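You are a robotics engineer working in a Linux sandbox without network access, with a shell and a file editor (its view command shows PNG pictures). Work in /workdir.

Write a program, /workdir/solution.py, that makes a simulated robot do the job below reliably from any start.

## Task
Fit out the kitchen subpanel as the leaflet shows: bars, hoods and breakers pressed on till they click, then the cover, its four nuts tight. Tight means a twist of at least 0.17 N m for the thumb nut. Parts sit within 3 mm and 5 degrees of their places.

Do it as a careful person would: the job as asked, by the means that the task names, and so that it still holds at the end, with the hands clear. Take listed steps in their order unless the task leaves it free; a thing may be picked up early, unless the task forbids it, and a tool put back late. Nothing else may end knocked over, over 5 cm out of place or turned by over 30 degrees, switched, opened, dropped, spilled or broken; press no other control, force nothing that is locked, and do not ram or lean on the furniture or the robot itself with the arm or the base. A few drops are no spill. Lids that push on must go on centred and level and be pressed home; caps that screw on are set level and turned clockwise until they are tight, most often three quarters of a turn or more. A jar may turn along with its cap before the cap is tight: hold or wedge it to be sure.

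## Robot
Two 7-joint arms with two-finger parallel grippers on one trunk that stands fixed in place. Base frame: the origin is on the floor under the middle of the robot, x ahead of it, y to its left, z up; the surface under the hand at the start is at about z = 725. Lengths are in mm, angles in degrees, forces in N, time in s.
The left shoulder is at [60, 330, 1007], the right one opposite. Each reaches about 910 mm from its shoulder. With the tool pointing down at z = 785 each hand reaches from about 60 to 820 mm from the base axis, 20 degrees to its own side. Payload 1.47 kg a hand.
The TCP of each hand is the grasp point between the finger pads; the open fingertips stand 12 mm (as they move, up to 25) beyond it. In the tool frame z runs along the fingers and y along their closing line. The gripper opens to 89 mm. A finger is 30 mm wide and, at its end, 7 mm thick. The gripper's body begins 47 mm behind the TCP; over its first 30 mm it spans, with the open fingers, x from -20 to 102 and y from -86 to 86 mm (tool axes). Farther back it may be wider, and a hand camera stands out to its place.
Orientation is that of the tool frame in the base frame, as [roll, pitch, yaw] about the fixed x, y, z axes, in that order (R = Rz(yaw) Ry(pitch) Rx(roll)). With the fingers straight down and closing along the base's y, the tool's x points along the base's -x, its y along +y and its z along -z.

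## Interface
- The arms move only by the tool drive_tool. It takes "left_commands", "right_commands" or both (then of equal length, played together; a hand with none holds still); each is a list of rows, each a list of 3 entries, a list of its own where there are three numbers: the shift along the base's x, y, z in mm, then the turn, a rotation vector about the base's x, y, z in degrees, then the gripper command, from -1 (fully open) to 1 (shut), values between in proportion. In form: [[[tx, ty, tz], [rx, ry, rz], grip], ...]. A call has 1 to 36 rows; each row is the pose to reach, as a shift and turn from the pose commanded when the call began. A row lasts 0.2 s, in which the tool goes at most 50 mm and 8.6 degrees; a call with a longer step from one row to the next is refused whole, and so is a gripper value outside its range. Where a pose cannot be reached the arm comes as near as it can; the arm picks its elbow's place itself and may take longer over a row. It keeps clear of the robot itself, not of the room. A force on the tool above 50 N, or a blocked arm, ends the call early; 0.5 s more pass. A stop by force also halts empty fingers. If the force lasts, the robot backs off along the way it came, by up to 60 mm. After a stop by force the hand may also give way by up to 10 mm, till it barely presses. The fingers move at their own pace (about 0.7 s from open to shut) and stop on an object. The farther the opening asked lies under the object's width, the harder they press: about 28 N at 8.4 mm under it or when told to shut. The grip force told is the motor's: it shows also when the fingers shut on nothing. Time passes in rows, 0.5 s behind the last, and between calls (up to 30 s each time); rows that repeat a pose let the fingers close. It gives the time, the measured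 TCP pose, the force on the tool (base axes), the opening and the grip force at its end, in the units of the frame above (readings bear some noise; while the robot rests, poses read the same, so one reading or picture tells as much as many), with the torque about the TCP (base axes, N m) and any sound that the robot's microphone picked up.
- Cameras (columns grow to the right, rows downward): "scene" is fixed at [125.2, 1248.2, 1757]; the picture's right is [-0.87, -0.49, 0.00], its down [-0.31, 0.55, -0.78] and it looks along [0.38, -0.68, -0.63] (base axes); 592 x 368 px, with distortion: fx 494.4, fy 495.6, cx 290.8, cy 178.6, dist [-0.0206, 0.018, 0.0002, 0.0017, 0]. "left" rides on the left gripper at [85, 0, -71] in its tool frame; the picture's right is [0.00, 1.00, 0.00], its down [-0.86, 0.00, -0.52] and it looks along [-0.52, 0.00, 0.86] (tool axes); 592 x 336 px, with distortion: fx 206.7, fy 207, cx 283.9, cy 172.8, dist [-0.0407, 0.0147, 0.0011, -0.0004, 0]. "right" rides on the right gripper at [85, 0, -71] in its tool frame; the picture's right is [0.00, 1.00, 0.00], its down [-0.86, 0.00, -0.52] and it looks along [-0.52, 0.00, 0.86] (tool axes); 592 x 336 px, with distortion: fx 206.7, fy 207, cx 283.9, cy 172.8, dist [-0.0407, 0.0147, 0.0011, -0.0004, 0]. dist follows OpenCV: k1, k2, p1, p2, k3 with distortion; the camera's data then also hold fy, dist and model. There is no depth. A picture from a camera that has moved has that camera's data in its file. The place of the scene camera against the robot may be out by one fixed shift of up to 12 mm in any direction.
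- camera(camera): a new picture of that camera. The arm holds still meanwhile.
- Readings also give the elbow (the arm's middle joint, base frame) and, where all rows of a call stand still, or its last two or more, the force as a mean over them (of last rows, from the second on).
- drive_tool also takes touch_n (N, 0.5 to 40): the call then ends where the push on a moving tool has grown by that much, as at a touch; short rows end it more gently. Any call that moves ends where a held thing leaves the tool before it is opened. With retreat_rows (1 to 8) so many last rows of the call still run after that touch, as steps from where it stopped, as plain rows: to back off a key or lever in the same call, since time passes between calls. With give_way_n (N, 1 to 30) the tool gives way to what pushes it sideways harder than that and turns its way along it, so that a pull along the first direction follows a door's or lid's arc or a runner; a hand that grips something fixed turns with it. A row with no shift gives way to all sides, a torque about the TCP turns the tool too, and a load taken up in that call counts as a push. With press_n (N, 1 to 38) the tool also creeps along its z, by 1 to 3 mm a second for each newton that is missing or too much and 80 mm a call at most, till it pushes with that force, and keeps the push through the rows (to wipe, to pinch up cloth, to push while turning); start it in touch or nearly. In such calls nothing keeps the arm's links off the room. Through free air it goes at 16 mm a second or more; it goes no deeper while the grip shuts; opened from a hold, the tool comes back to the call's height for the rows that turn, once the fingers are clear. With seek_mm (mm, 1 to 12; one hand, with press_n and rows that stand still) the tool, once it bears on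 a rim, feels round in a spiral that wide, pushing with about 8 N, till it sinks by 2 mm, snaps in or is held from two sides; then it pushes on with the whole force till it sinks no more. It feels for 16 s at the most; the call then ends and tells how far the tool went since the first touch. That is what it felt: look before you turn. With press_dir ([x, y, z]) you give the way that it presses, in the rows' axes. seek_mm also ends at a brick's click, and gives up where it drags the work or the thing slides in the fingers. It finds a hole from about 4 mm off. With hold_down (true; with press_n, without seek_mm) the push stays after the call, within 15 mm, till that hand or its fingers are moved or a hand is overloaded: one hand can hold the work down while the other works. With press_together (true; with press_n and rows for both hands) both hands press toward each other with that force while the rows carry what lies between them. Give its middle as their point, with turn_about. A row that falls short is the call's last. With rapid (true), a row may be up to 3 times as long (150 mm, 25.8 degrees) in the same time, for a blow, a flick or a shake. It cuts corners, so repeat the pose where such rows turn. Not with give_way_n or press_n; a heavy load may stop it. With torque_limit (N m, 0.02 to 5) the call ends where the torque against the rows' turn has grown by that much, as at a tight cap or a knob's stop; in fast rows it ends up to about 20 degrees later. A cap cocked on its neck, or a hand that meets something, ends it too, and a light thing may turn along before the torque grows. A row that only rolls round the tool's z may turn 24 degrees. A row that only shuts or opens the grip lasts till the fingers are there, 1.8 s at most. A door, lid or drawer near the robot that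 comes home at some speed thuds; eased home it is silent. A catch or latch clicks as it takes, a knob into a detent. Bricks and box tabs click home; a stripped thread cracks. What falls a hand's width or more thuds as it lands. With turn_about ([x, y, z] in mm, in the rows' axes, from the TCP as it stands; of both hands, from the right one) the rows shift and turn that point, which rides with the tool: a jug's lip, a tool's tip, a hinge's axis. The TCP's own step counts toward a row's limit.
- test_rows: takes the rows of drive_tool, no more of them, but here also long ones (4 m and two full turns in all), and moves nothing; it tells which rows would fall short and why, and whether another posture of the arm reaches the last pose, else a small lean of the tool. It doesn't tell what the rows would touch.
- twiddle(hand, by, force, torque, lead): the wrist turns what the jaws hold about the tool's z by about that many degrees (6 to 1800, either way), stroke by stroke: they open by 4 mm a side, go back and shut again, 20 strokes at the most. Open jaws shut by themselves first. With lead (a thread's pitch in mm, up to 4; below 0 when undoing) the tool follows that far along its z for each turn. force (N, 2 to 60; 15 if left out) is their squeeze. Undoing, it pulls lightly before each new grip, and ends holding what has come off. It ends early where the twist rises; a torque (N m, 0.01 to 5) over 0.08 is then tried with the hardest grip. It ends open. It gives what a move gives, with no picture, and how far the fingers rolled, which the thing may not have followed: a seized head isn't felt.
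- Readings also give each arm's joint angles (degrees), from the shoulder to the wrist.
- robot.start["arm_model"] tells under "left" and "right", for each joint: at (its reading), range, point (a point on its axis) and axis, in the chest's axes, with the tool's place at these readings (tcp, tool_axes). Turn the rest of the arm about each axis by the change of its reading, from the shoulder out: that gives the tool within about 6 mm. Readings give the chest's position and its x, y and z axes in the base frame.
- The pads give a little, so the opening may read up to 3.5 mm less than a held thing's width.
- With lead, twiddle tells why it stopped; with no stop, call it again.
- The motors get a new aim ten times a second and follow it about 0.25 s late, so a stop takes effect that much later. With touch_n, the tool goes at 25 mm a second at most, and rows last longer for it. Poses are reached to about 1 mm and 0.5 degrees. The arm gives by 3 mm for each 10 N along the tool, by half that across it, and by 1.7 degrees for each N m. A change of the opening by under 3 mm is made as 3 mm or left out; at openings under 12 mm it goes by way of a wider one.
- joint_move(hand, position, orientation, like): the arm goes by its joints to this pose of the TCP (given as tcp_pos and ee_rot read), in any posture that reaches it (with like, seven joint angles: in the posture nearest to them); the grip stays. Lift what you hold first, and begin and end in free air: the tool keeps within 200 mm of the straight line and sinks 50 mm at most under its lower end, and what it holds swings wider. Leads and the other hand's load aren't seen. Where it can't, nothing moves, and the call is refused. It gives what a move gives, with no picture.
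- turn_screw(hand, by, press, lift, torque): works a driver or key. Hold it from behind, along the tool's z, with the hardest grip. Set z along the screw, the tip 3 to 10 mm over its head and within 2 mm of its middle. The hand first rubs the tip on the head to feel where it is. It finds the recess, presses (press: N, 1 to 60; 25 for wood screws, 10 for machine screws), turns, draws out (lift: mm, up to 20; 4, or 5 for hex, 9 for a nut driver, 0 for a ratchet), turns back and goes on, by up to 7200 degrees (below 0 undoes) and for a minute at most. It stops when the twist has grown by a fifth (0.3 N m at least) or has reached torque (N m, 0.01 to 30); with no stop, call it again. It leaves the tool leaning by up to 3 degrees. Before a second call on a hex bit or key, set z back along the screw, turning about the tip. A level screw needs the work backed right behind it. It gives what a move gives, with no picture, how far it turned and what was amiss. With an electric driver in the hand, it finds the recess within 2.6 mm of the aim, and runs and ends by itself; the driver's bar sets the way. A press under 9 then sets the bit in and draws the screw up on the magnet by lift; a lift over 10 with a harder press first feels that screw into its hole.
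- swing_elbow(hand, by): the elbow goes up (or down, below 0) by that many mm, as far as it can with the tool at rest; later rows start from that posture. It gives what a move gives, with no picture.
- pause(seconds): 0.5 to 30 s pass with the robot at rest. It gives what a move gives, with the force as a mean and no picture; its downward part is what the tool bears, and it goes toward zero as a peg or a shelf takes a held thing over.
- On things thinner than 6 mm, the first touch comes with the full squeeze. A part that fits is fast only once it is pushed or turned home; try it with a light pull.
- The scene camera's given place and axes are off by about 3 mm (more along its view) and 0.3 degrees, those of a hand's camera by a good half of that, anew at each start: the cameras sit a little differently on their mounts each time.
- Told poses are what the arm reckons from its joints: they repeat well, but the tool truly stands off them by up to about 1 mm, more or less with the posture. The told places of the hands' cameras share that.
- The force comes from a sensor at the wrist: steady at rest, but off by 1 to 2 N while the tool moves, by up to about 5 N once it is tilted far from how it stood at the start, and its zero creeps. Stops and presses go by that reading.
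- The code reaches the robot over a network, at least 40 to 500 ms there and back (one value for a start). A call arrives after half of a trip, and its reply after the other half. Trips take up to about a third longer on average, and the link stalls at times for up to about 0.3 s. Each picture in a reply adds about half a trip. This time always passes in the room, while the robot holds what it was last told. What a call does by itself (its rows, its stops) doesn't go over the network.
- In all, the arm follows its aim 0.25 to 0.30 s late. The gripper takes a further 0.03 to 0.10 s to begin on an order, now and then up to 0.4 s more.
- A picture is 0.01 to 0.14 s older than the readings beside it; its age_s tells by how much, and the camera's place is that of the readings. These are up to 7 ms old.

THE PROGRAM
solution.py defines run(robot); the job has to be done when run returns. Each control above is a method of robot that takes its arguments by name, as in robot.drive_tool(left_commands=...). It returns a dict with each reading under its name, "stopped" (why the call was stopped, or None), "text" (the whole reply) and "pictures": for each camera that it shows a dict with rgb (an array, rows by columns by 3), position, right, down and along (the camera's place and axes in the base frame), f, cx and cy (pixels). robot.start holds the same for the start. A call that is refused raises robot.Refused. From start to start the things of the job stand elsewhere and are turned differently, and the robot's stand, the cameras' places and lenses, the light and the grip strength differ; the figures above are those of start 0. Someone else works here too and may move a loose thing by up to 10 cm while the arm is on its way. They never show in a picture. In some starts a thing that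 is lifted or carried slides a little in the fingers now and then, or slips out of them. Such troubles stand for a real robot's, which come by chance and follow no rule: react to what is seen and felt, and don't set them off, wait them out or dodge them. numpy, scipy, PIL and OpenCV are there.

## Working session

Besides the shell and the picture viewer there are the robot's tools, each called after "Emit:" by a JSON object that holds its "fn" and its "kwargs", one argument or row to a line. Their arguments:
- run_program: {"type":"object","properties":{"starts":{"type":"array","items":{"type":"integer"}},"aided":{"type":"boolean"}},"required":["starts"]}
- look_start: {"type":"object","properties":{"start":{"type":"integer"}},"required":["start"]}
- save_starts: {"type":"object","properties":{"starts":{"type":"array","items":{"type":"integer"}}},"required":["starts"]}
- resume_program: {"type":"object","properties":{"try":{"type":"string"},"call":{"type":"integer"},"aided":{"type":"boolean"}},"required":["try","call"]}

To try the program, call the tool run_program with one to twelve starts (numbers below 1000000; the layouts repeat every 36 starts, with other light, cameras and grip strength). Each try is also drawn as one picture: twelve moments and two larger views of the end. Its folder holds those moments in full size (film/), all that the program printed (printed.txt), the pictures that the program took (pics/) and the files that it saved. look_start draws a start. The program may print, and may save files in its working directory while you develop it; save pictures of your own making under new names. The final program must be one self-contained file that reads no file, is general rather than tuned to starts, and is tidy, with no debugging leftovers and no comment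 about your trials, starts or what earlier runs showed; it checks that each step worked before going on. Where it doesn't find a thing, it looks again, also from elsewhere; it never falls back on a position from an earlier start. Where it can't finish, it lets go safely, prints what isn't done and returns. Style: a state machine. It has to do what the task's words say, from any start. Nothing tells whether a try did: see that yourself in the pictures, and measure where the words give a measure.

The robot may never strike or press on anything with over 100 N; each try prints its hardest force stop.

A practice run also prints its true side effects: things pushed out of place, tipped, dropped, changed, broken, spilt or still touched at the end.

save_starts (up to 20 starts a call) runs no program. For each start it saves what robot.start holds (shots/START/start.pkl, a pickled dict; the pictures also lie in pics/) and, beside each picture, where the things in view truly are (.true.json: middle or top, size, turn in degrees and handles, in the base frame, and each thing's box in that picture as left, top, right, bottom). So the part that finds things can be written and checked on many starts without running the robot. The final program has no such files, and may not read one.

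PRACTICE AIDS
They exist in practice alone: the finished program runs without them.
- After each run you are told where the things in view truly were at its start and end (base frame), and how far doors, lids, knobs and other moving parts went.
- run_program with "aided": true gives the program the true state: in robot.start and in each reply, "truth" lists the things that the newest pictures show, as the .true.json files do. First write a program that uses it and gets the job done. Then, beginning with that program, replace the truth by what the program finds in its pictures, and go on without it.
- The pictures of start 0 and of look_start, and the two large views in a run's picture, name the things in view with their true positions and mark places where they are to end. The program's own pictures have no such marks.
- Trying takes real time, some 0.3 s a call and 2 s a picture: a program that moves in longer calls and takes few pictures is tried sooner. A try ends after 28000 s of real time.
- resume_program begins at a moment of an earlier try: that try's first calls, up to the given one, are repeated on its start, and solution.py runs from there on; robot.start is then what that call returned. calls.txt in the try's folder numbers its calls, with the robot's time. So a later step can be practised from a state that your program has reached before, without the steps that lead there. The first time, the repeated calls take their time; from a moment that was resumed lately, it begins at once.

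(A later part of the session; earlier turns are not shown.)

```bash
cd /workdir && ls && wc -l src/*.py && cat src/p1.py src/p2.py
```

```text
dev
pics
runs
shots
solution.py
src
src_v1
start0
v
  177 src/p1.py
  296 src/p2.py
  414 src/p3.py
  229 src/p4.py
  257 src/p5.py
  420 src/p6.py
 1793 total
"""Fits out the kitchen subpanel as its leaflet shows.

Both hand cameras survey the bench and every thing is matched with a model of its shape. A state
machine then works through the leaflet: bars, hoods, breakers, cover, nuts. Parts that lie on their
side are righted by passing them from hand to hand, and the enclosure is pulled nearer where a seat
is out of reach. Lengths are in mm, angles in degrees, forces in N; poses are 4 x 4 matrices.
"""
import itertools
from dataclasses import dataclass, replace
from functools import cached_property

import cv2
import numpy as np
from scipy.spatial.transform import Rotation

BENCH = 725.0
WORK_AREA = np.array([[380.0, -520.0], [960.0, 880.0]])
HANDS = ("left", "right")
FULLY_OPEN = 88.8
X, Y, Z = np.eye(3)
inverse = np.linalg.inv
norm = np.linalg.norm


# ---------------------------------------------------------------- geometry

def frame(turn=(0, 0, 0), at=(0, 0, 0)):
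    """Poses from rotation vectors and positions; both may be stacks."""
    turn, at = np.broadcast_arrays(np.asarray(turn, float), np.asarray(at, float))
    pose = np.tile(np.eye(4), turn.shape[:-1] + (1, 1))
    matrices = Rotation.from_rotvec(turn.reshape(-1, 3).copy(), degrees=True).as_matrix()
    pose[..., :3, :3] = matrices.reshape(turn.shape + (3,))
    pose[..., :3, 3] = at
    return pose


def shift(at):
    return frame(at=at)


def raised(pose, height):
    return shift(np.multiply.outer(height, Z)) @ pose


def backed(tool, distance):
    return tool @ shift(np.multiply.outer(distance, -Z))


def spin(angle):
    return frame(np.multiply.outer(angle, Z))


def from_axes(x, z, at):
    pose = shift(at)
    pose[..., :3, :3] = np.stack(np.broadcast_arrays(x, np.cross(z, x), z), -1)
    return pose


def apply(pose, points):
    return np.asarray(points, float) @ pose[:3, :3].T + pose[:3, 3]


def turn_of(pose):
    return Rotation.from_matrix(pose[..., :3, :3]).as_rotvec(degrees=True)


def tilt_of(tool):
    """How far a tool leans from pointing straight down."""
    return np.degrees(np.arccos(np.clip(-tool[..., 2, 2], -1, 1)))


def unit(vector):
    return vector / np.maximum(norm(vector, axis=-1, keepdims=True), 1e-9)


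def heading(vector):
    return np.degrees(np.arctan2(vector[..., 1], vector[..., 0]))


def wrap(angle):
    return (angle + 180) % 360 - 180


def ramp(value, zero, one):
    return np.clip((value - zero) / (one - zero), 0, 1)


def grid(*ranges):
    return np.stack(np.meshgrid(*ranges, indexing="ij"), -1).reshape(-1, len(ranges)).astype(float)


def steps(reach, step):
    return np.arange(-(reach // step), reach // step + 1) * step


class Boxes:
    """A set of oriented boxes, for collisions and lines of sight."""

    CORNERS = grid((-1, 1), (-1, 1), (-1, 1))

    def __init__(self, poses=(), halves=()):
        self.poses = np.reshape(poses, (-1, 4, 4))
        self.halves = np.reshape(halves, (-1, 3))

    @classmethod
    def spanning(cls, spans):
        spans = np.array(spans, float)
        return cls(shift(spans.mean(2)), np.ptp(spans, axis=2) / 2)

    def __add__(self, other):
        return Boxes(np.concatenate([self.poses, other.poses]), np.concatenate([self.halves, other.halves]))

    def at(self, pose):
        return Boxes(pose @ self.poses, self.halves)

    def grown(self, margin):
        return Boxes(self.poses, np.maximum(self.halves + margin, 0))

    def corners(self):
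        offsets = (self.CORNERS * self.halves[:, None]) @ self.poses[:, :3, :3].swapaxes(1, 2)
        return offsets + self.poses[:, None, :3, 3]

    def lowest(self, poses):
        """Height of the lowest corner for each of the poses."""
        return (poses[..., 2, :3] @ self.corners().reshape(-1, 3).T).min(-1) + poses[..., 2, 3]

    def hide(self, eye, points):
        """Which of the points lie behind a box, seen from the eye."""
        local = inverse(self.poses).astype(np.float32)
        start = local[:, :3, :3] @ points.T.astype(np.float32) + local[:, :3, 3:]
        ray = (local[:, :3, :3] @ eye + local[:, :3, 3]).astype(np.float32)[..., None] - start
        ray[ray == 0] = 1e-6
        half = self.halves.astype(np.float32)[..., None]
        first, second = (-half - start) / ray, (half - start) / ray
        enter, leave = np.minimum(first, second).max(1), np.maximum(first, second).min(1)
        return ((leave > enter) & (leave > 0) & (enter < 1)).any(0)

    def gap(self, poses, other, enough=25.0):
        """Distance to the other boxes for each of the poses, by separating axes; negative in a collision."""
        poses = np.reshape(poses, (-1, 4, 4))
        result = np.full(len(poses), float(enough))
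        into = inverse(other.poses)
        for box, half in zip(self.poses, self.halves):
            placed = poses @ box
            centres = np.einsum("bij,nj->nbi", into[:, :3], placed[:, :, 3])
            n, b = np.nonzero((np.abs(centres) - other.halves).max(2) < norm(half) + enough)
            axes = (into[b, :3, :3] @ placed[n, :3, :3]).swapaxes(1, 2)
            fixed = np.broadcast_to(np.eye(3), axes.shape)
            lines = np.concatenate([axes, fixed, np.cross(axes[:, :, None], fixed[:, None]).reshape(-1, 9, 3)], 1)
            apart = (np.abs(lines @ centres[n, b, :, None]) - np.abs(lines) @ other.halves[b, :, None])[..., 0]
            apart -= np.abs(lines @ axes.swapaxes(1, 2)) @ half
            length = norm(lines, axis=2)
            np.minimum.at(result, n, np.where(length > 0.05, apart / (length + 1e-9), -np.inf).max(1))
        return result


def fingertip(opening):
    """How far the fingertips stand beyond the TCP."""
    return np.sqrt(55 ** 2 - (opening / 2 - 9) ** 2) - 30


def gripper(opening, wide=None):
    """The hand's boxes in the tool frame; with `wide`, all that it sweeps as it opens that far."""
    wide = opening if wide is None else min(wide, FULLY_OPEN)
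    inner, outer, tip, back = opening / 2, wide / 2, fingertip(opening), fingertip(wide)
    spans = [((-26, 26), (-50, 50), (-85, -47)), ((-38, 38), (-51, 51), (-150, -85)),
             ((-57, -38), (-22, 22), (-133, -84)), ((70, 106), (-16, 16), (-97, -59)),
             ((30, 80), (-8, 8), (-128, -82)), ((-50, 50), (-50, 50), (-200, -150)),
             ((-100, 100), (-100, 100), (-300, -205))]
    for side in (1, -1):
        spans += [((-15, 15), (side * inner, side * (outer + 7.5)), (back - 40, tip)),
                  ((-12, 12), (side * (inner + 7), side * (outer + 13)), (back - 40, tip - 11)),
                  ((-18, 18), (side * (inner + 2), side * (outer + 22)), (-50, tip - 37)),
                  ((-12, 12), (side * (inner + 2), side * min(outer + 43, 87)), (-85, tip - 54))]
    return Boxes.spanning(spans)


# ---------------------------------------------------------------- the things of the job

COLOURS = ("black", "grey", "dull", "metal", "green", "yellow", "brass", "blue", "red", "wood")
UPRIGHT, UPSIDE_DOWN = (0, 0, 0), (180, 0, 0)
X_DOWN, X_UP, Y_UP, Y_DOWN = (0, 90, 0), (0, -90, 0), (90, 0, 0), (-90, 0, 0)


@dataclass
class Solid:
    """A box or an upright cylinder. `edges` tells which of its edges show well: all, upper, top or none."""
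    x: tuple
    y: tuple
    z: tuple
    colour: str = None
    edges: str = "all"
    weight: float = 1.0
    round: bool = False

    @property
    def span(self):
        return np.sort(np.array([self.x, self.y, self.z], float))

    @property
    def flat(self):
        return np.ptp(self.z) < 0.5

    def holds(self, points):
        low, high = self.span.T
        inside = ((points > low) & (points < high)).all(1)
        if self.round:
            inside &= norm(points[:, :2] - (low + high)[:2] / 2, axis=1) < (high - low)[0] / 2
        return inside


@dataclass
class Pinch:
    """Two faces to hold a thing by: their axis, their places on it, and points to aim the fingertips at.

    lean: how far the hand may lean while it fits the thing, if the pinch serves for that.
    """
    axis: int
    span: tuple
    aims: list
    lean: float = -1


@dataclass
class Grasp:
    """The tool's pose in a thing's frame, and the thing's width between the fingers."""
    pose: np.ndarray
    width: float
    cost: float = 0.0
    fits: bool = False


def about(middle, half):
    return middle - half, middle + half


def peg(x, y, radius, z, colour=None, edges="top", weight=1.0):
    return Solid(about(x, radius), about(y, radius), z, colour, edges, weight, True)


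def cells(low, high, step):
    count = max(1, round((high - low) / step))
    return low + (np.arange(count) + 0.5) * (high - low) / count


class Shape:
    """A model of solids with its origin in the middle of its foot.

    rests: the turns in which it can lie; symmetry: how often it repeats round its z; colour: its main
    colour; push: the height at which fingertips press it home, and their opening.
    """

    DIRECTIONS = np.stack([np.cos(2.39996 * np.arange(120)), np.sin(2.39996 * np.arange(120)), np.zeros(120)], 1)
    DIRECTIONS[:, 2] = np.tan(np.arcsin(cells(-1, 1, 2 / 120)))
    DIRECTIONS /= norm(DIRECTIONS, axis=1)[:, None]

    def __init__(self, name, colour, solids, step, rests=(UPRIGHT,), symmetry=1, pinches=(), push=None):
        self.name, self.colour, self.solids, self.step = name, colour, solids, step
        self.symmetry, self.pinches, self.push = symmetry, pinches, push
        bodies = [solid for solid in solids if not solid.flat]
        self.boxes = Boxes.spanning([solid.span for solid in bodies])
        self.tints = [COLOURS.index(solid.colour or "metal") for solid in bodies]
        slimming = [np.ptp(solid.x) * 0.11 * solid.round * (X + Y) + 0.15 for solid in bodies]
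        self.cores = self.boxes.grown(-np.array(slimming))
        spans = np.array([solid.span for solid in solids if solid.colour])
        self.bounds = Boxes.spanning([np.stack([spans[..., 0].min(0), spans[..., 1].max(0)], 1)])
        self.middle = self.bounds.poses[0, :3, 3]
        self.radius = norm(self.bounds.halves)
        self.rests = frame(rests) @ shift(-self.middle)
        self.rests[:, 2, 3] += BENCH - self.bounds.lowest(self.rests)
        self.turns = spin(np.arange(symmetry) * 360 / symmetry)

    def holds(self, points):
        return np.any([solid.holds(points) for solid in self.solids], 0)

    def settled(self, pose):
        """The pose with the shape resting on the bench."""
        rests = (self.rests[:, None] @ self.turns).reshape(-1, 4, 4)
        rest = rests[(rests[:, 2, :3] @ pose[2, :3]).argmax()]
        turn = pose @ inverse(rest)
        angle = heading(turn[:2, 0] + turn[1::-1, 1] * (1, -1))
        return frame(angle * Z, apply(pose, self.middle) * (X + Y)) @ rest

    def joined(self, part, at):
        """This shape with a part fitted at a place."""
        solids = [replace(solid, x=at[0] + solid.span[0], y=at[1] + solid.span[1], z=at[2] + solid.span[2])
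                  for solid in part.solids]
        return Shape(self.name, part.colour if part.radius > 100 else self.colour, self.solids + solids, self.step)

    @cached_property
    def grasps(self):
        """The ways to hold it, from all sides of each pinch."""
        grasps = []
        for pinch in self.pinches:
            width, across = np.ptp(pinch.span), np.eye(3)[pinch.axis]
            first = from_axes(np.cross(across, np.roll(across, 1)), np.roll(across, 1), (0, 0, 0))
            turns = frame(np.multiply.outer(np.arange(0, 360, 15), across)) @ first
            poses = np.array([shift(aim + across * (np.mean(pinch.span) - across @ aim)) @ backed(turns @ spin(flip), back)
                              for aim in pinch.aims for flip in (0, 180)
                              for back in fingertip(width) - np.array([-4, 0, 4, 7])]).reshape(-1, 4, 4)
            pads = [grid(steps(14, 2), [side * (width / 2 - 1.5)], fingertip(width) - np.arange(1.5, 32, 2))
                    for side in (1, -1)]
            for pose in poses[gripper(width + 3, width + 14).gap(poses, self.boxes) > 1.2]:
                touching = [pad[self.holds(apply(pose, pad))] for pad in pads]
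                area = 4 * min(map(len, touching))
                if area >= 48:
                    lever = norm((apply(inverse(pose), self.middle) - touching[0].mean(0))[[0, 2]])
                    cost = 250 / area + lever / 25 + abs(touching[0][:, 0].mean()) / 10
                    grasps.append(Grasp(pose, width, cost, tilt_of(pose) < pinch.lean + 0.5))
        return grasps

    @cached_property
    def skin(self):
        """Samples of the surface: points, normals, colours, and their area as seen from each direction."""
        rows = []
        for solid in filter(lambda solid: solid.colour, self.solids):
            span = solid.span
            size = np.ptp(span, axis=1)
            step = min(self.step, np.sort(size)[1] / 2) if solid.weight > 1 else self.step
            tail = solid.weight, COLOURS.index(solid.colour)
            for axis, side in itertools.product(range(3), (0, 1)):
                if (solid.flat and (axis, side) != (2, 1)) or (solid.round and axis < 2):
                    continue
                points = grid(*[span[k, side:side + 1] if k == axis else cells(*span[k], step) for k in range(3)])
                normal, area = np.eye(3)[axis] * (2 * side - 1), size.prod() / size[axis] / len(points)
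                rows += [(*point, *normal, area, *tail) for point in points[solid.holds(points - 0.01 * normal)]]
            if solid.round and not solid.flat:
                wall = grid(cells(0, 2 * np.pi, 2 * step / size[0]), cells(*span[2], step))
                for angle, z in wall:
                    normal = np.array([np.cos(angle), np.sin(angle), 0])
                    point = span.mean(1) * (X + Y) + normal * size[0] / 2 + z * Z
                    rows.append((*point, *normal, np.pi * size[0] * size[2] / len(wall), *tail))
        rows = np.array(rows, np.float32)
        rows = rows[~self.holds(rows[:, :3] + 0.05 * rows[:, 3:6])]
        points, normals = rows[:, :3], rows[:, 3:6]
        visible = np.array([~self.cores.hide(1e4 * direction, points) | (normals @ direction < 0.15)
                            for direction in self.DIRECTIONS])
        return points, normals, rows[:, 8], visible * rows[:, 6] * rows[:, 7]

    @cached_property
    def edges(self):
        """Samples of the edges: points and directions."""
        points, directions, step = [], [], self.step / 2
        for solid in filter(lambda solid: solid.edges != "none", self.solids):
            span = solid.span
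            if solid.round:
                radius = np.ptp(solid.x) / 2
                angle = cells(0, 2 * np.pi, min(0.5, step / radius))
                out = np.stack([np.cos(angle), np.sin(angle), 0 * angle], 1)
                for z in span[2] if solid.edges == "all" else span[2, 1:]:
                    points.append(span.mean(1) * (X + Y) + radius * out + z * Z)
                    directions.append(np.cross(Z, out))
                continue
            for axis, ends in itertools.product(range(3), itertools.product((0, 1), (0, 1))):
                across = [k for k in range(3) if k != axis]
                top = axis < 2 and ends[1]
                wanted = top or solid.edges == "all" or (solid.edges == "upper" and axis == 2)
                if not wanted or (solid.flat and not top) or np.ptp(span[axis]) < 4:
                    continue
                line = np.tile(cells(span[axis, 0] + 0.7, span[axis, 1] - 0.7, step)[:, None], 3)
                line[:, across] = span[across, ends]
                probes = Boxes.CORNERS[::2, :2] @ np.eye(3)[across] * 0.3
                line = line[solid.flat | (sum(self.holds(line + probe) for probe in probes) % 2 == 1)]
                points.append(line)
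                directions.append(np.tile(np.eye(3)[axis], (len(line), 1)))
        return np.concatenate(points), np.concatenate(directions)

    @cached_property
    def edges_seen(self):
        """Which samples of the edges show from each direction."""
        return np.array([~self.cores.hide(1e4 * direction, self.edges[0]) for direction in self.DIRECTIONS])


def breaker(name, colour, width, controls):
    side = about(0, width / 2)
    solids = [Solid(side, (-38, 38), (0, 46), colour), Solid(side, (-22, 22), (46, 58), colour), *controls]
    pinches = [Pinch(1, (-22, 22), [(x, 0, 52) for x in (0, -5, 5)], 30), Pinch(1, (-38, 38), [(0, 0, 14), (0, 0, 28)]),
               Pinch(0, side, [(0, 0, 34)]), Pinch(2, (0, 46), [(0, -40, 0), (0, 40, 0)])]
    return Shape(name, colour, solids, 6, (UPRIGHT, X_UP, X_DOWN, Y_UP, Y_DOWN), 1, pinches, (46, 54))


def bar(name, colour, length, screws):
    half = length / 2
    solids = [Solid((-half, half), (-9, 9), (0, 14), colour), Solid((4 - half, half - 4), (-5, 5), (14, 21), "metal")]
    solids += [peg(x, 0, 2.9, (21, 22)) for x in cells(5 - half, half - 5, (length - 10) / screws)]
    solids += [Solid((6 - half, half - 6), (-4, 4), (21, 21.3), None, "none")]
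    middle, ends = [(x, 0, 7) for x in (0, -12, 12)], [(x, 0, 7) for x in (8 - half, half - 8)]
    pinches = [Pinch(1, (-9, 9), middle, 15), Pinch(1, (-9, 9), ends), Pinch(1, (-5, 5), [(0, 0, 15.5)], 0),
               Pinch(2, (0, 22), middle[:1] + ends)] + [Pinch(0, (-half, half), [(0, 0, 7)])] * (length < 76)
    return Shape(name, colour, solids, 4, (UPRIGHT, Y_UP), 2, pinches, (22, 0))


def enclosure():
    solids = [Solid((-157.3, 157.3), (-102.3, 102.3), (0, 3), "black", "none"),
              Solid((-130, 128), (-80, 10), (3, 15.5), "black", "none"),
              Solid((-100, 125), (-23, -3), (15.5, 17), "red", "none", 3)]
    for side in (1, -1):
        solids += [Solid((-160, 160), (side * 102.3, side * 105), (0, 65), "dull", "upper"),
                   Solid((side * 157.3, side * 160), (-102.3, 102.3), (0, 65), "dull", "upper")]
    for x, y in STUDS:
        a, b = np.sign([x, y])
        solids += [Solid((a * 130, a * 157.3), (b * 74.5, b * 102.3), (62, 65), "grey", "top"), peg(x, y, 3, (65, 77.5))]
    for x, y in LUGS:
        solids += [Solid(about(x, 11), about(y, 11), (3, 35.5), "black", "none"),
                   Solid(about(x, 8), about(y, 8), (35.5, 50.5), "grey", "top")]
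    for x, half, pins in POSTS:
        solids += [Solid(about(x, half), about(53, 9), (3, 34), "black", "top"),
                   peg(x - pins, 53, 3, (34, 43)), peg(x + pins, 53, 3, (34, 43))]
    solids += [Solid((-77.9, 125.3), about(y, 2.4), (3, 26), "dull", "top") for y in (7.7, -77.7)]
    solids += [Solid(about(slot(k), 0.8), about(-12.5, 8), (17, 31), "red", "top") for k in range(1, 9)]
    return Shape("enclosure", "black", solids, 12)


def cover():
    solids = [Solid((-160, 160), y, (0, 2), "grey", "top") for y in ((-105, -58.5), (-11.4, 105))]
    solids += [Solid(x, (-58.5, -11.4), (0, 2), "grey", "top") for x in ((-160, -79.6), (126.8, 160))]
    solids += [Solid((-35, 35), (4.1, 18.1), (2, 28), "black", "none", 2), Solid((-75, 75), (60, 80), (2, 2.2))]
    solids += [peg(x, y, 3.6, (2, 2.1)) for x, y in STUDS]
    pinches = [Pinch(1, (4.1, 18.1), [(0, 0, 10)], 15), Pinch(0, (-35, 35), [(0, 11.1, 10)], 15)]
    return Shape("cover", "grey", solids, 12, pinches=pinches)


def slot(number):
    return -65.0 + 25.4 * (number - 1)


STUDS = [(-143, -88), (143, 88), (143, -88), (-143, 88)]
LUGS = [(-116, -11), (-116, -59)]
POSTS = [(-55, 50, 35), (65, 36, 22)]
LABEL = Solid((-9, 9), (-20, -11), (58, 58.2), "grey", "top", 2)
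ENCLOSURE, COVER = enclosure(), cover()
LEAFLET = Shape("leaflet", "grey", [Solid((-211, 211), (0, 3), (0, 302), "grey"),
                                    Solid((-211, 211), (3, 150), (0, 302), None, "none")], 16, [(-30, 0, 0)])
NEUTRAL_BAR, GROUND_BAR = bar("neutral bar", "grey", 100, 8), bar("ground bar", "green", 72, 6)
SINGLE = breaker("single breaker", "black", 24.7, [Solid((-6, 6), (-9, -1), (58, 67), "blue", "all", 4), LABEL])
DOUBLE = breaker("double breaker", "black", 50.1, [Solid((-19, 19), (-9, -1), (58, 67), "red", "all", 4), LABEL])
GROUND_FAULT = breaker("ground fault breaker", "grey", 24.7, [
    Solid((-6, 6), (-9, -1), (58, 67), "black", "all", 4), Solid((-6.5, 6.5), (8, 17), (58, 60.5), "yellow", "top", 4)])
HOOD = Shape("hood", "yellow", [Solid((-11.5, 11.5), (-11.5, 11.5), (0, 19), "yellow")], 4, (UPRIGHT, X_UP, UPSIDE_DOWN), 4,
             [Pinch(1, (-11.5, 11.5), [(x, 0, 10) for x in (0, -7, 7)], 15), Pinch(1, (-11.5, 11.5), grid([0, -7, 7], [0], [3, 16])),
              Pinch(2, (0, 19), [(0, 0, 0)])], (19, 0))
NUT = Shape("nut", "brass", [peg(0, 0, 12, (6, 16), "brass", "all"), peg(0, 0, 7, (0, 6), "brass", "none"),
                             peg(0, 0, 3.2, (16, 16.1))], 3, (UPRIGHT, X_UP, UPSIDE_DOWN), 12,
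            [Pinch(1, (-12, 12), [(0, 0, 11)], 0), Pinch(1, (-12, 12), grid([-10, -3.5, 3.5, 10], [0], [6, 10, 16])),
             Pinch(2, (0, 16), [(0, 0, 0)])])

# The leaflet's steps: each part with the place of its foot in the enclosure.
STEPS = [
    [(NEUTRAL_BAR, (POSTS[0][0], 53, 34)), (GROUND_BAR, (POSTS[1][0], 53, 34))],
    [(HOOD, (x, y, 35.5)) for x, y in LUGS],
    [(DOUBLE, (slot(1.5), -35, 16))],
    [(GROUND_FAULT, (slot(k), -35, 16)) for k in (3, 6)],
    [(SINGLE, (slot(k), -35, 16)) for k in (4, 5, 7, 8)],
    [(COVER, (0, 0, 63.5))],
    [(NUT, (x, y, 65.5)) for x, y in STUDS],
]


@dataclass(eq=False)
class Thing:
    """A thing of the job, with its pose while that is known."""
    shape: Shape
    pose: np.ndarray = None

    @property
    def middle(self):
        return apply(self.pose, self.shape.middle)


def boxes_of(things, kind="boxes"):
    return sum((getattr(thing.shape, kind).at(thing.pose) for thing in things if thing.pose is not None), Boxes())
```

```bash
cd /workdir && cat src/p3.py
```

```text
# ---------------------------------------------------------------- seeing

CELL = 3.0
CELLS = np.stack(np.meshgrid(*[np.arange(*span, CELL) for span in WORK_AREA.T], BENCH, indexing="ij"), -1)[:, :, 0]
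LYING = (5, 5, 1, 0.05, 0.05, 5)


def sample(image, pixels):
    pixels = np.ascontiguousarray(pixels, np.float32)
    return cv2.remap(image, pixels, None, cv2.INTER_LINEAR)


class View:
    """One picture, freed of distortion. `wood` is the bench's warmth of colour in this camera, if known."""

    def __init__(self, picture, offset, hands, wood=None):
        lens = np.array([[picture["f"], 0, picture["cx"]], [0, picture["fy"], picture["cy"]], [0, 0, 1]])
        axes = Rotation.from_matrix(np.array([picture["right"], picture["down"], picture["along"]]).T).as_matrix()
        self.size = picture["rgb"].shape[1::-1]
        maps = cv2.initUndistortRectifyMap(lens, np.array(picture["dist"]), None, lens, self.size, cv2.CV_32FC1)
        rgb = cv2.remap(picture["rgb"].astype(np.float32), *maps, cv2.INTER_CUBIC, borderMode=cv2.BORDER_REPLICATE)
        self.rgb = cv2.GaussianBlur(np.maximum(rgb, 0), (0, 0), 0.7)
        self.eye = np.array(picture["position"]) + offset
        self.matrix = lens @ np.c_[axes.T, -axes.T @ self.eye]
        self.hands, self.wood = hands, wood

    def project(self, points):
        """Pixels of the points; those behind the camera land outside the picture."""
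        homogeneous = points @ self.matrix[:, :3].T + self.matrix[:, 3]
        depth = homogeneous[..., 2:]
        return np.where(depth > 5, homogeneous[..., :2] / np.maximum(depth, 5), -1e3)

    def shows(self, points, border=6):
        pixels = self.project(points)
        return ((pixels > border) & (pixels < np.subtract(self.size, border))).all(-1)

    def free_of(self, boxes):
        """A mask of the pixels that neither these boxes nor the hands cover."""
        mask = np.ones(self.size[::-1], np.float32)
        for corners in (boxes.grown(1) + self.hands).corners():
            points = np.linspace(corners[:, None], corners[None], 5).reshape(-1, 3)
            points = points[points @ self.matrix[2, :3] + self.matrix[2, 3] > 20]
            if len(points) > 2:
                cv2.fillConvexPoly(mask, cv2.convexHull(self.project(points).round().astype(np.int32)), 0)
        return mask

    @cached_property
    def bench(self):
        """The colour of the bench, which sets the white balance and the exposure."""
        points = grid(np.arange(430, 950, 6), np.arange(-380, 720, 6), [BENCH])
        rgb = sample(self.rgb, self.project(points[self.shows(points)])[None, :30000])[0] + 5
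        warmth = np.log(rgb[:, 0] / rgb[:, 2])
        wood = np.percentile(warmth, 80) if self.wood is None else self.wood
        return np.median(rgb[np.argsort(np.abs(warmth - wood))[:max(50, (np.abs(warmth - wood) < 0.12).sum())]], 0) - 5

    @cached_property
    def colours(self):
        """For each of COLOURS, how well each pixel fits it, from -1 to 1."""
        red, light, blue = np.log(self.rgb / self.bench + 0.04).transpose(2, 0, 1)
        red, blue = red - light, blue - light
        cool, tinted = blue - red, ramp(red, -0.3, -0.45)
        dull = ramp(cool, 0.12, 0.32) * (1 - tinted)
        gold = ramp(blue, -0.12, -0.28) * ramp(red, -0.22, -0.1) * ramp(red, 0.45, 0.3)
        vivid = ramp(blue - 0.3 * light, -0.45, -0.7)
        fits = dict(black=ramp(light, -0.3, -0.55) * ramp(cool, 0.0, 0.2) * (1 - tinted),
                    grey=dull * ramp(light, -0.8, -0.45), dull=dull, metal=np.maximum(dull, ramp(light, 0.05, 0.25)),
                    green=ramp(red, -0.14, -0.3) * ramp(blue + 0.3 * red, 0.2, 0.05) * ramp(blue - red / 2, -0.12, 0.0),
                    yellow=gold * (0.55 + 0.45 * vivid), brass=gold * (1 - 0.45 * vivid),
                    blue=ramp(cool, 0.55, 0.8) * ramp(blue, 0.3, 0.45), red=ramp(red, 0.1, 0.35) * ramp(light, -0.1, -0.35),
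                    wood=ramp(np.abs(cool + 0.02), 0.25, 0.15) * ramp(red, -0.2, -0.12))
        return 2 * np.stack([fits[colour] for colour in COLOURS]).astype(np.float32) - 1

    @cached_property
    def slopes(self):
        """The structure tensor of the picture, and a gain that evens out dark and light."""
        dx, dy = (cv2.Sobel(self.rgb, cv2.CV_32F, *order) / 8 for order in ((1, 0), (0, 1)))
        gain = 7 / np.sqrt(cv2.GaussianBlur(self.rgb.mean(2), (0, 0), 2) + 12)
        return np.stack([(dx * dx).sum(2), 2 * (dx * dy).sum(2), (dy * dy).sum(2), gain], -1)

    def contrast(self, pixels, normals):
        """Strength of the picture's edges across the normals at pixels[..., n, :], and the gain there."""
        xx, xy, yy, gain = np.moveaxis(sample(self.slopes, pixels), -1, 0)
        x, y = normals.T.astype(np.float32)
        return np.sqrt(np.maximum(xx * x * x + xy * x * y + yy * y * y, 0)), gain


def varied(pose, pivot, axes, moves):
    """The pose after each of the moves: a shift along the axes and a turn about them through the pivot."""
    return frame(moves[..., 3:] @ axes.T, pivot + moves[..., :3] @ axes.T) @ shift(-pivot) @ pose


def level_moves(reach, step, angles):
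    return grid(steps(reach, step), steps(reach, step), [0], [0], [0], angles)


class Matcher:
    """Finds poses in which a shape covers pixels of its own colours, leaving out what other things cover."""

    def __init__(self, views, others):
        self.views, self.others, self.maps = views, others, {}

    def evidence(self, view):
        if view not in self.maps:
            free = view.free_of(self.others)
            free[[0, -1]] = free[:, [0, -1]] = 0
            self.maps[view] = np.stack(np.broadcast_arrays(view.colours * free, free), -1)
        return self.maps[view]

    def best_views(self, point, most=4):
        views = [view for view in self.views if view.shows(point, -20) and not view.hands.hide(view.eye, point[None])[0]]
        return sorted(views, key=lambda view: norm(view.eye - point))[:most] or self.views[-1:]

    def score(self, shape, poses, views):
        """For each pose: the area that fits less the area that doesn't, the area seen, and the whole area."""
        points, normals, colours, areas = shape.skin
        total = np.zeros((3, len(poses)))
        points4 = np.c_[points, np.ones(len(points), np.float32)].T
        for view in views:
            width, height = view.size
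            eyes = np.einsum("nji,nj->ni", poses[:, :3, :3], view.eye - poses[:, :3, 3]).astype(np.float32)
            facing = np.maximum(eyes @ normals.T - (normals * points).sum(1), 0)
            facing /= np.sqrt((eyes ** 2).sum(1)[:, None] - 2 * eyes @ points.T + (points ** 2).sum(1))
            weights = facing * areas[((eyes - shape.middle) @ Shape.DIRECTIONS.T).argmax(1)]
            u, v, depth = ((view.matrix @ poses).astype(np.float32) @ points4).swapaxes(0, 1)
            depth = np.maximum(depth, 5)
            found = cv2.remap(self.evidence(view).reshape(-1, width, 2), np.clip(u / depth, 0, width),
                              np.clip(v / depth, 0, height - 1) + colours * height, cv2.INTER_LINEAR)
            total += (weights * found[..., 0]).sum(1), (weights * found[..., 1]).sum(1), weights.sum(1)
        return total / len(views)

    def climb(self, shape, pose, views, step):
        for _ in range(12):
            moves = level_moves(step, step, steps(1, 1) * np.degrees(step / max(shape.radius, 25)))
            poses = varied(pose, apply(pose, shape.middle), np.eye(3), moves)
            best = self.score(shape, poses, views)[0].argmax()
            pose, step = poses[best], step if moves[best].any() else step / 2
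            if step < 0.7:
                break
        return pose

    def guesses(self, shape, spot, views):
        """For each way of lying, the poses near a spot that fit the colours best."""
        step = max(shape.radius / 9, 3)
        for number, rest in enumerate(shape.rests):
            angles = np.arange(0, 360 / (1 if number else shape.symmetry), 15)
            poses = frame(np.multiply.outer(angles, Z), np.append(spot[:2], 0)) @ rest
            poses = (shift(level_moves(step, step, [0])[:, None, :3]) @ poses).reshape(-1, 4, 4)
            gains = self.score(shape, poses, views)[0]
            first = poses[gains.argmax()]
            unlike = norm(turn_of(poses @ inverse(first)), axis=1) > 100
            yield self.climb(shape, first, views, step)
            if unlike.any():
                yield self.climb(shape, poses[unlike][gains[unlike].argmax()], views, step)

    def recognise(self, shape, spot):
        """The pose near a spot that fits colours and edges best, with its merit; (0, None) if none does."""
        views = self.best_views(np.append(spot[:2], BENCH + 15))
        poses = np.array(list(self.guesses(shape, spot, views)))
        gain, seen, whole = self.score(shape, poses, views)
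        share, best = gain / np.maximum(seen, 0.4 * whole), (0, None)
        promise = np.sqrt(whole) * (share + 0.3)
        for k in np.flatnonzero((share > 0) & (promise > 0.65 * promise.max())):
            pose, met = align(shape, poses[k], views, self.others.grown(-0.5), LYING)
            merit = promise[k] * met * (np.exp(2 * self.shading(pose, views)) if shape is HOOD else 1)
            if merit > best[0] and (met > 0.4 or shape is LEAFLET):
                best = merit, shape.settled(pose)
        return best

    @staticmethod
    def shading(pose, views):
        """How well a hood in this pose has its open end dark and its closed end bright."""
        ends, normals = apply(pose, [0 * Z, 19 * Z]), np.outer((-1, 1), pose[:3, 2])
        fit = weight = 0
        for view in views:
            light = sample(view.rgb[..., 1], view.project(np.r_[ends, apply(pose, HOOD.skin[0] * 0.85 + Z)])[None])[0]
            darkness = 0.47 + 0.2 * normals[:, 2] - light[:2] / (np.percentile(light, 90) + 1)
            facing = ramp((unit(view.eye - ends) * normals).sum(1), 0.2, 0.6) * view.shows(ends)
            fit, weight = fit + facing @ (np.clip(darkness, -0.15, 0.15) * (1, -1)), weight + facing.sum()
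        return fit / (weight + 0.3)

    def plan_view(self, colour, height):
        """A map of the work area, seen from above: how much of each cell at that height has the colour."""
        total = 0
        for view in self.views:
            points = CELLS + height * Z
            steepness = ramp(norm(points - view.eye, axis=2) / (view.eye[2] - BENCH), 2.4, 1.2)
            total += sample(self.evidence(view)[COLOURS.index(colour)], view.project(points)) * steepness[..., None]
        return total.sum(2) / (2 * total[..., 1] + 0.2)

    @cached_property
    def on_bench(self):
        return (self.plan_view("wood", 0) > 0.5).mean(0) > 0.1

    def spots(self, shape, count):
        """Places on the bench where the shape's main colour gathers."""
        fits = self.plan_view(shape.colour, min(2 * shape.bounds.halves.min(), 25)) * self.on_bench
        blur = shape.radius / 3 / CELL
        fits = cv2.GaussianBlur(fits, (0, 0), blur) - cv2.GaussianBlur(fits, (0, 0), 4 * blur) * (shape.radius < 100)
        spots = []
        while len(spots) < count and fits.max() > 0.02:
            spots.append(CELLS.reshape(-1, 3)[fits.argmax()])
            fits[norm(CELLS - spots[-1], axis=2) < max(shape.radius * 0.8, 20)] = 0
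        return spots


def align(model, pose, views, blockers, spread, axes=np.eye(3), tries=None):
    """Lays a model's edges on those in the views; gives the pose and the share of edges that were met.

    spread: how far the pose may be off, along and about the axes; tries: moves to compare first.
    """
    pivot, move, start, share = apply(pose, model.middle), np.zeros(6), pose, 0.0

    def visible(pose):
        points, directions = model.edges
        points, directions = apply(pose, points), directions @ pose[:3, :3].T
        for view in views:
            along = view.project(points + directions) - view.project(points)
            index = np.flatnonzero(view.shows(points) & (norm(along, axis=1) > 0.25))
            index = index[~(blockers + view.hands + model.cores.at(pose)).hide(view.eye, points[index])]
            if len(index):
                yield view, index, along[index, ::-1] * (1, -1) / norm(along[index], axis=1)[:, None]

    if tries is not None:
        poses, merit = varied(pose, pivot, axes, tries), np.zeros(len(tries))
        for view, index, normals in visible(pose):
            points = model.edges[0][index] @ poses[:, :3, :3].swapaxes(1, 2) + poses[:, None, :3, 3]
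            contrast = np.multiply(*view.contrast(view.project(points), normals))
            merit += (contrast / (contrast + 5)).sum(1)
        best = (merit * (1 - 0.02 * norm(tries / spread, axis=1))).argmax()
        move, start = tries[best], poses[best]
    for reach in (3, 2, 1.5, 1.5):
        rows, offsets = [], np.arange(-reach - 0.5, reach + 0.6, 0.5)
        for view, index, normals in visible(start):
            points = apply(start, model.edges[0][index])
            pixels = view.project(points)
            along = normals[:, ::-1] * (1, -1)
            across = pixels + offsets[:, None, None] * normals
            profile, gain = np.mean([view.contrast(across + k * along, normals) for k in (-1, 0, 1)], 0)
            profile *= gain.mean(0)
            before, middle, after = profile[:-2], profile[1:-1], profile[2:]
            merit = ((middle >= before) & (middle > after)) * np.sqrt(middle) * np.exp(-(offsets[1:-1, None] / reach) ** 2)
            peak = merit.argmax(0), np.arange(len(index))
            bend = np.minimum(before[peak] - 2 * middle[peak] + after[peak], -1e-6)
            error = offsets[1:-1][peak[0]] + np.clip((before[peak] - after[peak]) / bend, -1, 1) / 4
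            pull = np.stack([((view.project(points + axis / 10) - pixels) * normals).sum(1) * 10 for axis in np.eye(3)], 1)
            jacobian = np.c_[pull @ axes, np.radians(np.cross(points - apply(start, model.middle), pull) @ axes)]
            rows.append(np.c_[jacobian, error, ramp(middle[peak], 1.5, 8) * (merit[peak] > 0)])
        if not rows:
            return pose, 0.0
        rows, change, prior = np.concatenate(rows), np.zeros(6), 1 / np.square(spread)
        jacobian, error, trust = rows[:, :6], rows[:, 6], rows[:, 7]
        for _ in range(4):
            weights = trust / (1 + ((jacobian @ change - error) / (reach / 4)) ** 2) / 1.5
            change = np.linalg.solve(jacobian.T @ (jacobian * weights[:, None]) + np.diag(prior),
                                     jacobian.T @ (weights * error) - prior * move)
        move = move + change
        start = varied(pose, pivot, axes, move)
        share = np.mean((np.abs(jacobian @ change - error) < 0.7) * ramp(trust, 0, 0.3))
    return start, share


def detect(missing, known, views):
    """Gives a pose to those of the missing things that the views show beside the known ones."""
    large = [thing for thing in missing if thing.shape.radius > 100]
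    for group in [[thing] for thing in large] + [[thing for thing in missing if thing not in large]]:
        for _ in range(5):
            wanted = [thing for thing in group if thing.pose is None]
            matcher, candidates = Matcher(views, boxes_of(known + missing)), []
            for shape in dict.fromkeys(thing.shape for thing in wanted):
                alike = sum(thing.shape.colour == shape.colour for thing in wanted)
                found = [matcher.recognise(shape, spot) for spot in matcher.spots(shape, alike + 3)]
                candidates += [(merit, shape, pose) for merit, pose in found if merit]
            taken, waiting = [], set()
            for _, shape, pose in sorted(candidates, key=lambda entry: -entry[0]):
                open_ones = [thing for thing in wanted if thing.shape is shape and thing.pose is None]
                if not open_ones or shape in waiting:
                    continue
                gap = shape.boxes.gap(pose, boxes_of(taken))[0]
                if gap > 8 and shape.boxes.gap(pose, boxes_of(known + missing))[0] > -8:
                    open_ones[0].pose = pose
                    taken.append(open_ones[0])
                elif gap > -12:
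                    waiting.add(shape)
            if not taken:
                break


class Backdrop:
    """What a view shows beyond the known things: their depth, the colours they don't explain, and the edges."""

    def __init__(self, view, things):
        self.view = view
        self.rays = grid(*map(np.arange, view.size[::-1]), [1])[:, [1, 0, 2]].reshape(*view.size[::-1], 3)
        self.rays = self.rays @ inverse(view.matrix[:, :3]).T
        self.depth = ((view.eye[2] - BENCH) / np.maximum(-self.rays[..., 2], 0.05)).astype(np.float32)
        tint = np.full(self.depth.shape, COLOURS.index("wood"))
        boxes = boxes_of(things)
        for pose, half, corners, colour in zip(boxes.poses, boxes.halves, boxes.corners(),
                                               [colour for thing in things for colour in thing.shape.tints]):
            pixels = np.clip(view.project(corners), 0, view.size).astype(int)
            window = tuple(slice(low, high + 1) for low, high in zip(pixels.min(0), pixels.max(0)))[::-1]
            start, rays = (view.eye - pose[:3, 3]) @ pose[:3, :3], self.rays[window] @ pose[:3, :3] + 1e-9
            enter, leave = (-start - half * np.sign(rays)) / rays, (-start + half * np.sign(rays)) / rays
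            hit = (enter.max(2) < leave.min(2)) & (enter.max(2) < self.depth[window])
            self.depth[window][hit], tint[window][hit] = enter.max(2)[hit], colour
        self.depth *= view.free_of(Boxes())
        expected = [cv2.dilate((tint == k).astype(np.float32), np.ones((7, 7))) for k in range(len(COLOURS))]
        explained = ramp((expected * (view.colours + 1)).max(0), 0.4, 1.2)
        xx, xy, yy, gain = np.moveaxis(view.slopes, -1, 0)
        strength = ramp(np.sqrt(xx + yy) * gain, 1.5, 6)
        self.colours = np.minimum(view.colours, np.maximum(view.colours, 0) * (1 - explained)).astype(np.float32)
        self.colours[COLOURS.index("black")] -= ramp(np.sqrt(xx + yy) * gain, 5, 10) / 2
        edges = np.stack([xx - yy, xy], -1) * (strength / (xx + yy + 1e-3))[..., None]
        self.edges = {blur: cv2.GaussianBlur(edges.astype(np.float32), (0, 0), blur) for blur in (3, 1.5, 0.5)}

    def project(self, poses, points):
        """Pixels of the points for each pose, and whether they lie in front of the known things."""
        u, v, depth = ((self.view.matrix @ poses).astype(np.float32) @ np.c_[points, np.ones(len(points))].T.astype(np.float32)).swapaxes(0, 1)
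        pixels = np.stack([u, v], -1) / np.maximum(depth, 5)[..., None]
        return pixels, (depth > 5) & (cv2.remap(self.depth, pixels, None, cv2.INTER_NEAREST) > depth - 2)

    def merit(self, shape, poses, blur):
        """How much of the shape's colours and edges the view bears out in each pose."""
        points, normals, colours, areas = shape.skin
        eyes = np.einsum("nji,nj->ni", poses[:, :3, :3], self.view.eye - poses[:, :3, 3])
        sides = ((eyes - shape.middle) @ Shape.DIRECTIONS.T).argmax(1)
        weights = np.maximum(unit(eyes - shape.middle) @ normals.T, 0) * areas[sides]
        pixels, seen = self.project(poses, points)
        pixels[..., 1] += colours * self.view.size[1]
        fits = (sample(self.colours.reshape(-1, self.view.size[0]), pixels) * seen * weights).sum(1) / weights.sum(1)
        points, directions = (part[::2] for part in shape.edges)
        pixels, seen = self.project(poses, points)
        x, y = np.moveaxis(self.project(poses, points + directions)[0] - pixels, -1, 0)
        found, shown = sample(self.edges[blur], pixels), shape.edges_seen[sides, ::2]
        met = (found[..., 0] * (y * y - x * x) - found[..., 1] * 2 * x * y) / (x * x + y * y + 0.05)
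        return fits + 2 * (met * seen * shown).sum(1) / shown.sum(1)


def stray_spots(backdrops, colour, size):
    """Points over the bench at which several views show a patch of the colour that no known thing explains."""
    points, maps = [], [backdrop.colours[COLOURS.index(colour)] for backdrop in backdrops]
    for backdrop, fits in zip(backdrops, maps):
        _, _, stats, centres = cv2.connectedComponentsWithStats(((fits > 0.3) & (backdrop.depth > 0)).astype(np.uint8))
        for u, v in centres[1:][stats[1:, cv2.CC_STAT_AREA] > 8].round().astype(int):
            ray, eye = backdrop.rays[v, u], backdrop.view.eye
            points.append(eye + np.outer((eye[2] - BENCH - np.arange(4, 130, 2)) / max(-ray[2], 0.3), ray))
    points = np.reshape(points, (-1, 3))
    points = points[((points[:, :2] > WORK_AREA[0]) & (points[:, :2] < WORK_AREA[1])).all(1)]
    votes = np.zeros(len(points))
    for backdrop, fits in zip(backdrops, maps) if len(points) else ():
        pixels, seen = backdrop.project(shift(points[:30000]), [0 * Z])
        near = ramp(norm(points - backdrop.view.eye, axis=1), 400, 200)
        votes += near * (sample(cv2.GaussianBlur(np.maximum(fits, -0.3), (0, 0), size / 3), pixels) * seen)[:, 0]
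    spots = []
    while len(spots) < 3 and votes.max(initial=0) > 0.25:
        spots.append(points[votes.argmax()])
        votes[norm(points - spots[-1], axis=1) < max(2 * size, 25)] = 0
    return spots


def find_stray(shape, backdrops, obstacles):
    """The likeliest pose of a part that fell onto other things and lies there at any angle, with its merit."""
    random, best = np.random.default_rng(0), (0, None)
    points, _, colours, _ = shape.skin
    colours = np.where(colours == COLOURS.index("metal"), COLOURS.index("grey"), colours)
    for colour in set(colours.astype(int)) - {COLOURS.index("black")}:
        patch = points[colours == colour]
        size = norm(patch.std(0))
        for spot in stray_spots(backdrops, COLOURS[colour], size):
            near = [backdrop for backdrop in backdrops if backdrop.project(shift([spot]), [0 * Z])[1].all()]
            near = sorted(near, key=lambda backdrop: norm(backdrop.view.eye - spot))[:5]

            def merits(poses, blur):
                flat = poses.reshape(-1, 4, 4)
                merit = sum(backdrop.merit(shape, flat, blur) for backdrop in near) / (len(near) + 1)
                return (merit - ramp(shape.bounds.lowest(flat), BENCH, BENCH - 20)).reshape(poses.shape[:-2])

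            turns = Rotation.random(4000, random).as_rotvec(degrees=True) * (0.06 if shape is COVER else 1)
            poses = frame(turns, spot + random.normal(0, size / 4, (4000, 3))) @ spin(random.uniform(0, 360, 4000))
            poses = poses @ shift(-patch.mean(0))
            poses = poses[np.argsort(-merits(poses, 3))]
            for count, blur, reach in (100, 3, 5), (40, 1.5, 2.5), (10, 0.5, 1):
                poses = poses[:count]
                for _ in range(5):
                    moves = random.normal(0, reach, (count, 1200 // count, 6)) * np.repeat([0.6, 40 / shape.radius], 3)
                    moves[:, 0] = 0
                    tries = poses[:, None] @ frame(moves[..., 3:], shape.middle + moves[..., :3]) @ shift(-shape.middle)
                    merit = merits(tries, blur)
                    poses, merit = tries[np.arange(count), merit.argmax(1)], merit.max(1)
                merit -= ramp(shape.boxes.gap(poses, obstacles, 1), -3, -15) / 2
                poses, merit = poses[np.argsort(-merit)], merit.max()
            best = max(best, (merit, poses[0]), key=lambda entry: entry[0])
    return best


class OpenFingers:
    """The outline of the open fingers in the tool frame, which shows where a hand's camera truly sits."""

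    LINES = np.array([[(15, 46.3, 10.15), (15, 50.3, 10.15)], [(10, 44.4, 10.15), (-10, 44.4, 10.15)],
                      [(-14.27, 44.4, 4.5), (-14.27, 44.4, -21.5)], [(15, 52.05, 8.5), (15, 52.05, -0.5)],
                      [(15, 52.56, -5.5), (15, 53.11, -20.5)]])
    LINES = np.concatenate([LINES, LINES * (1, -1, 1)])
    WAYS = LINES[:, 1] - LINES[:, 0]
    edges = np.linspace(LINES[:, 0], LINES[:, 1], 8).reshape(-1, 3), np.tile(WAYS / norm(WAYS, axis=1)[:, None], (8, 1))
    middle, cores = np.zeros(3), Boxes()

    @classmethod
    def camera_offset(cls, picture, tool):
        tries = grid(steps(5, 1), steps(4, 1), steps(5, 1), [0], [0], [0])
        view = View(picture, np.zeros(3), Boxes())
        pose, _ = align(cls, tool, [view], Boxes(), (3, 3, 3, 0.01, 0.01, 0.01), tool[:3, :3], tries)
        return (inverse(pose) @ tool)[:3, 3]
```

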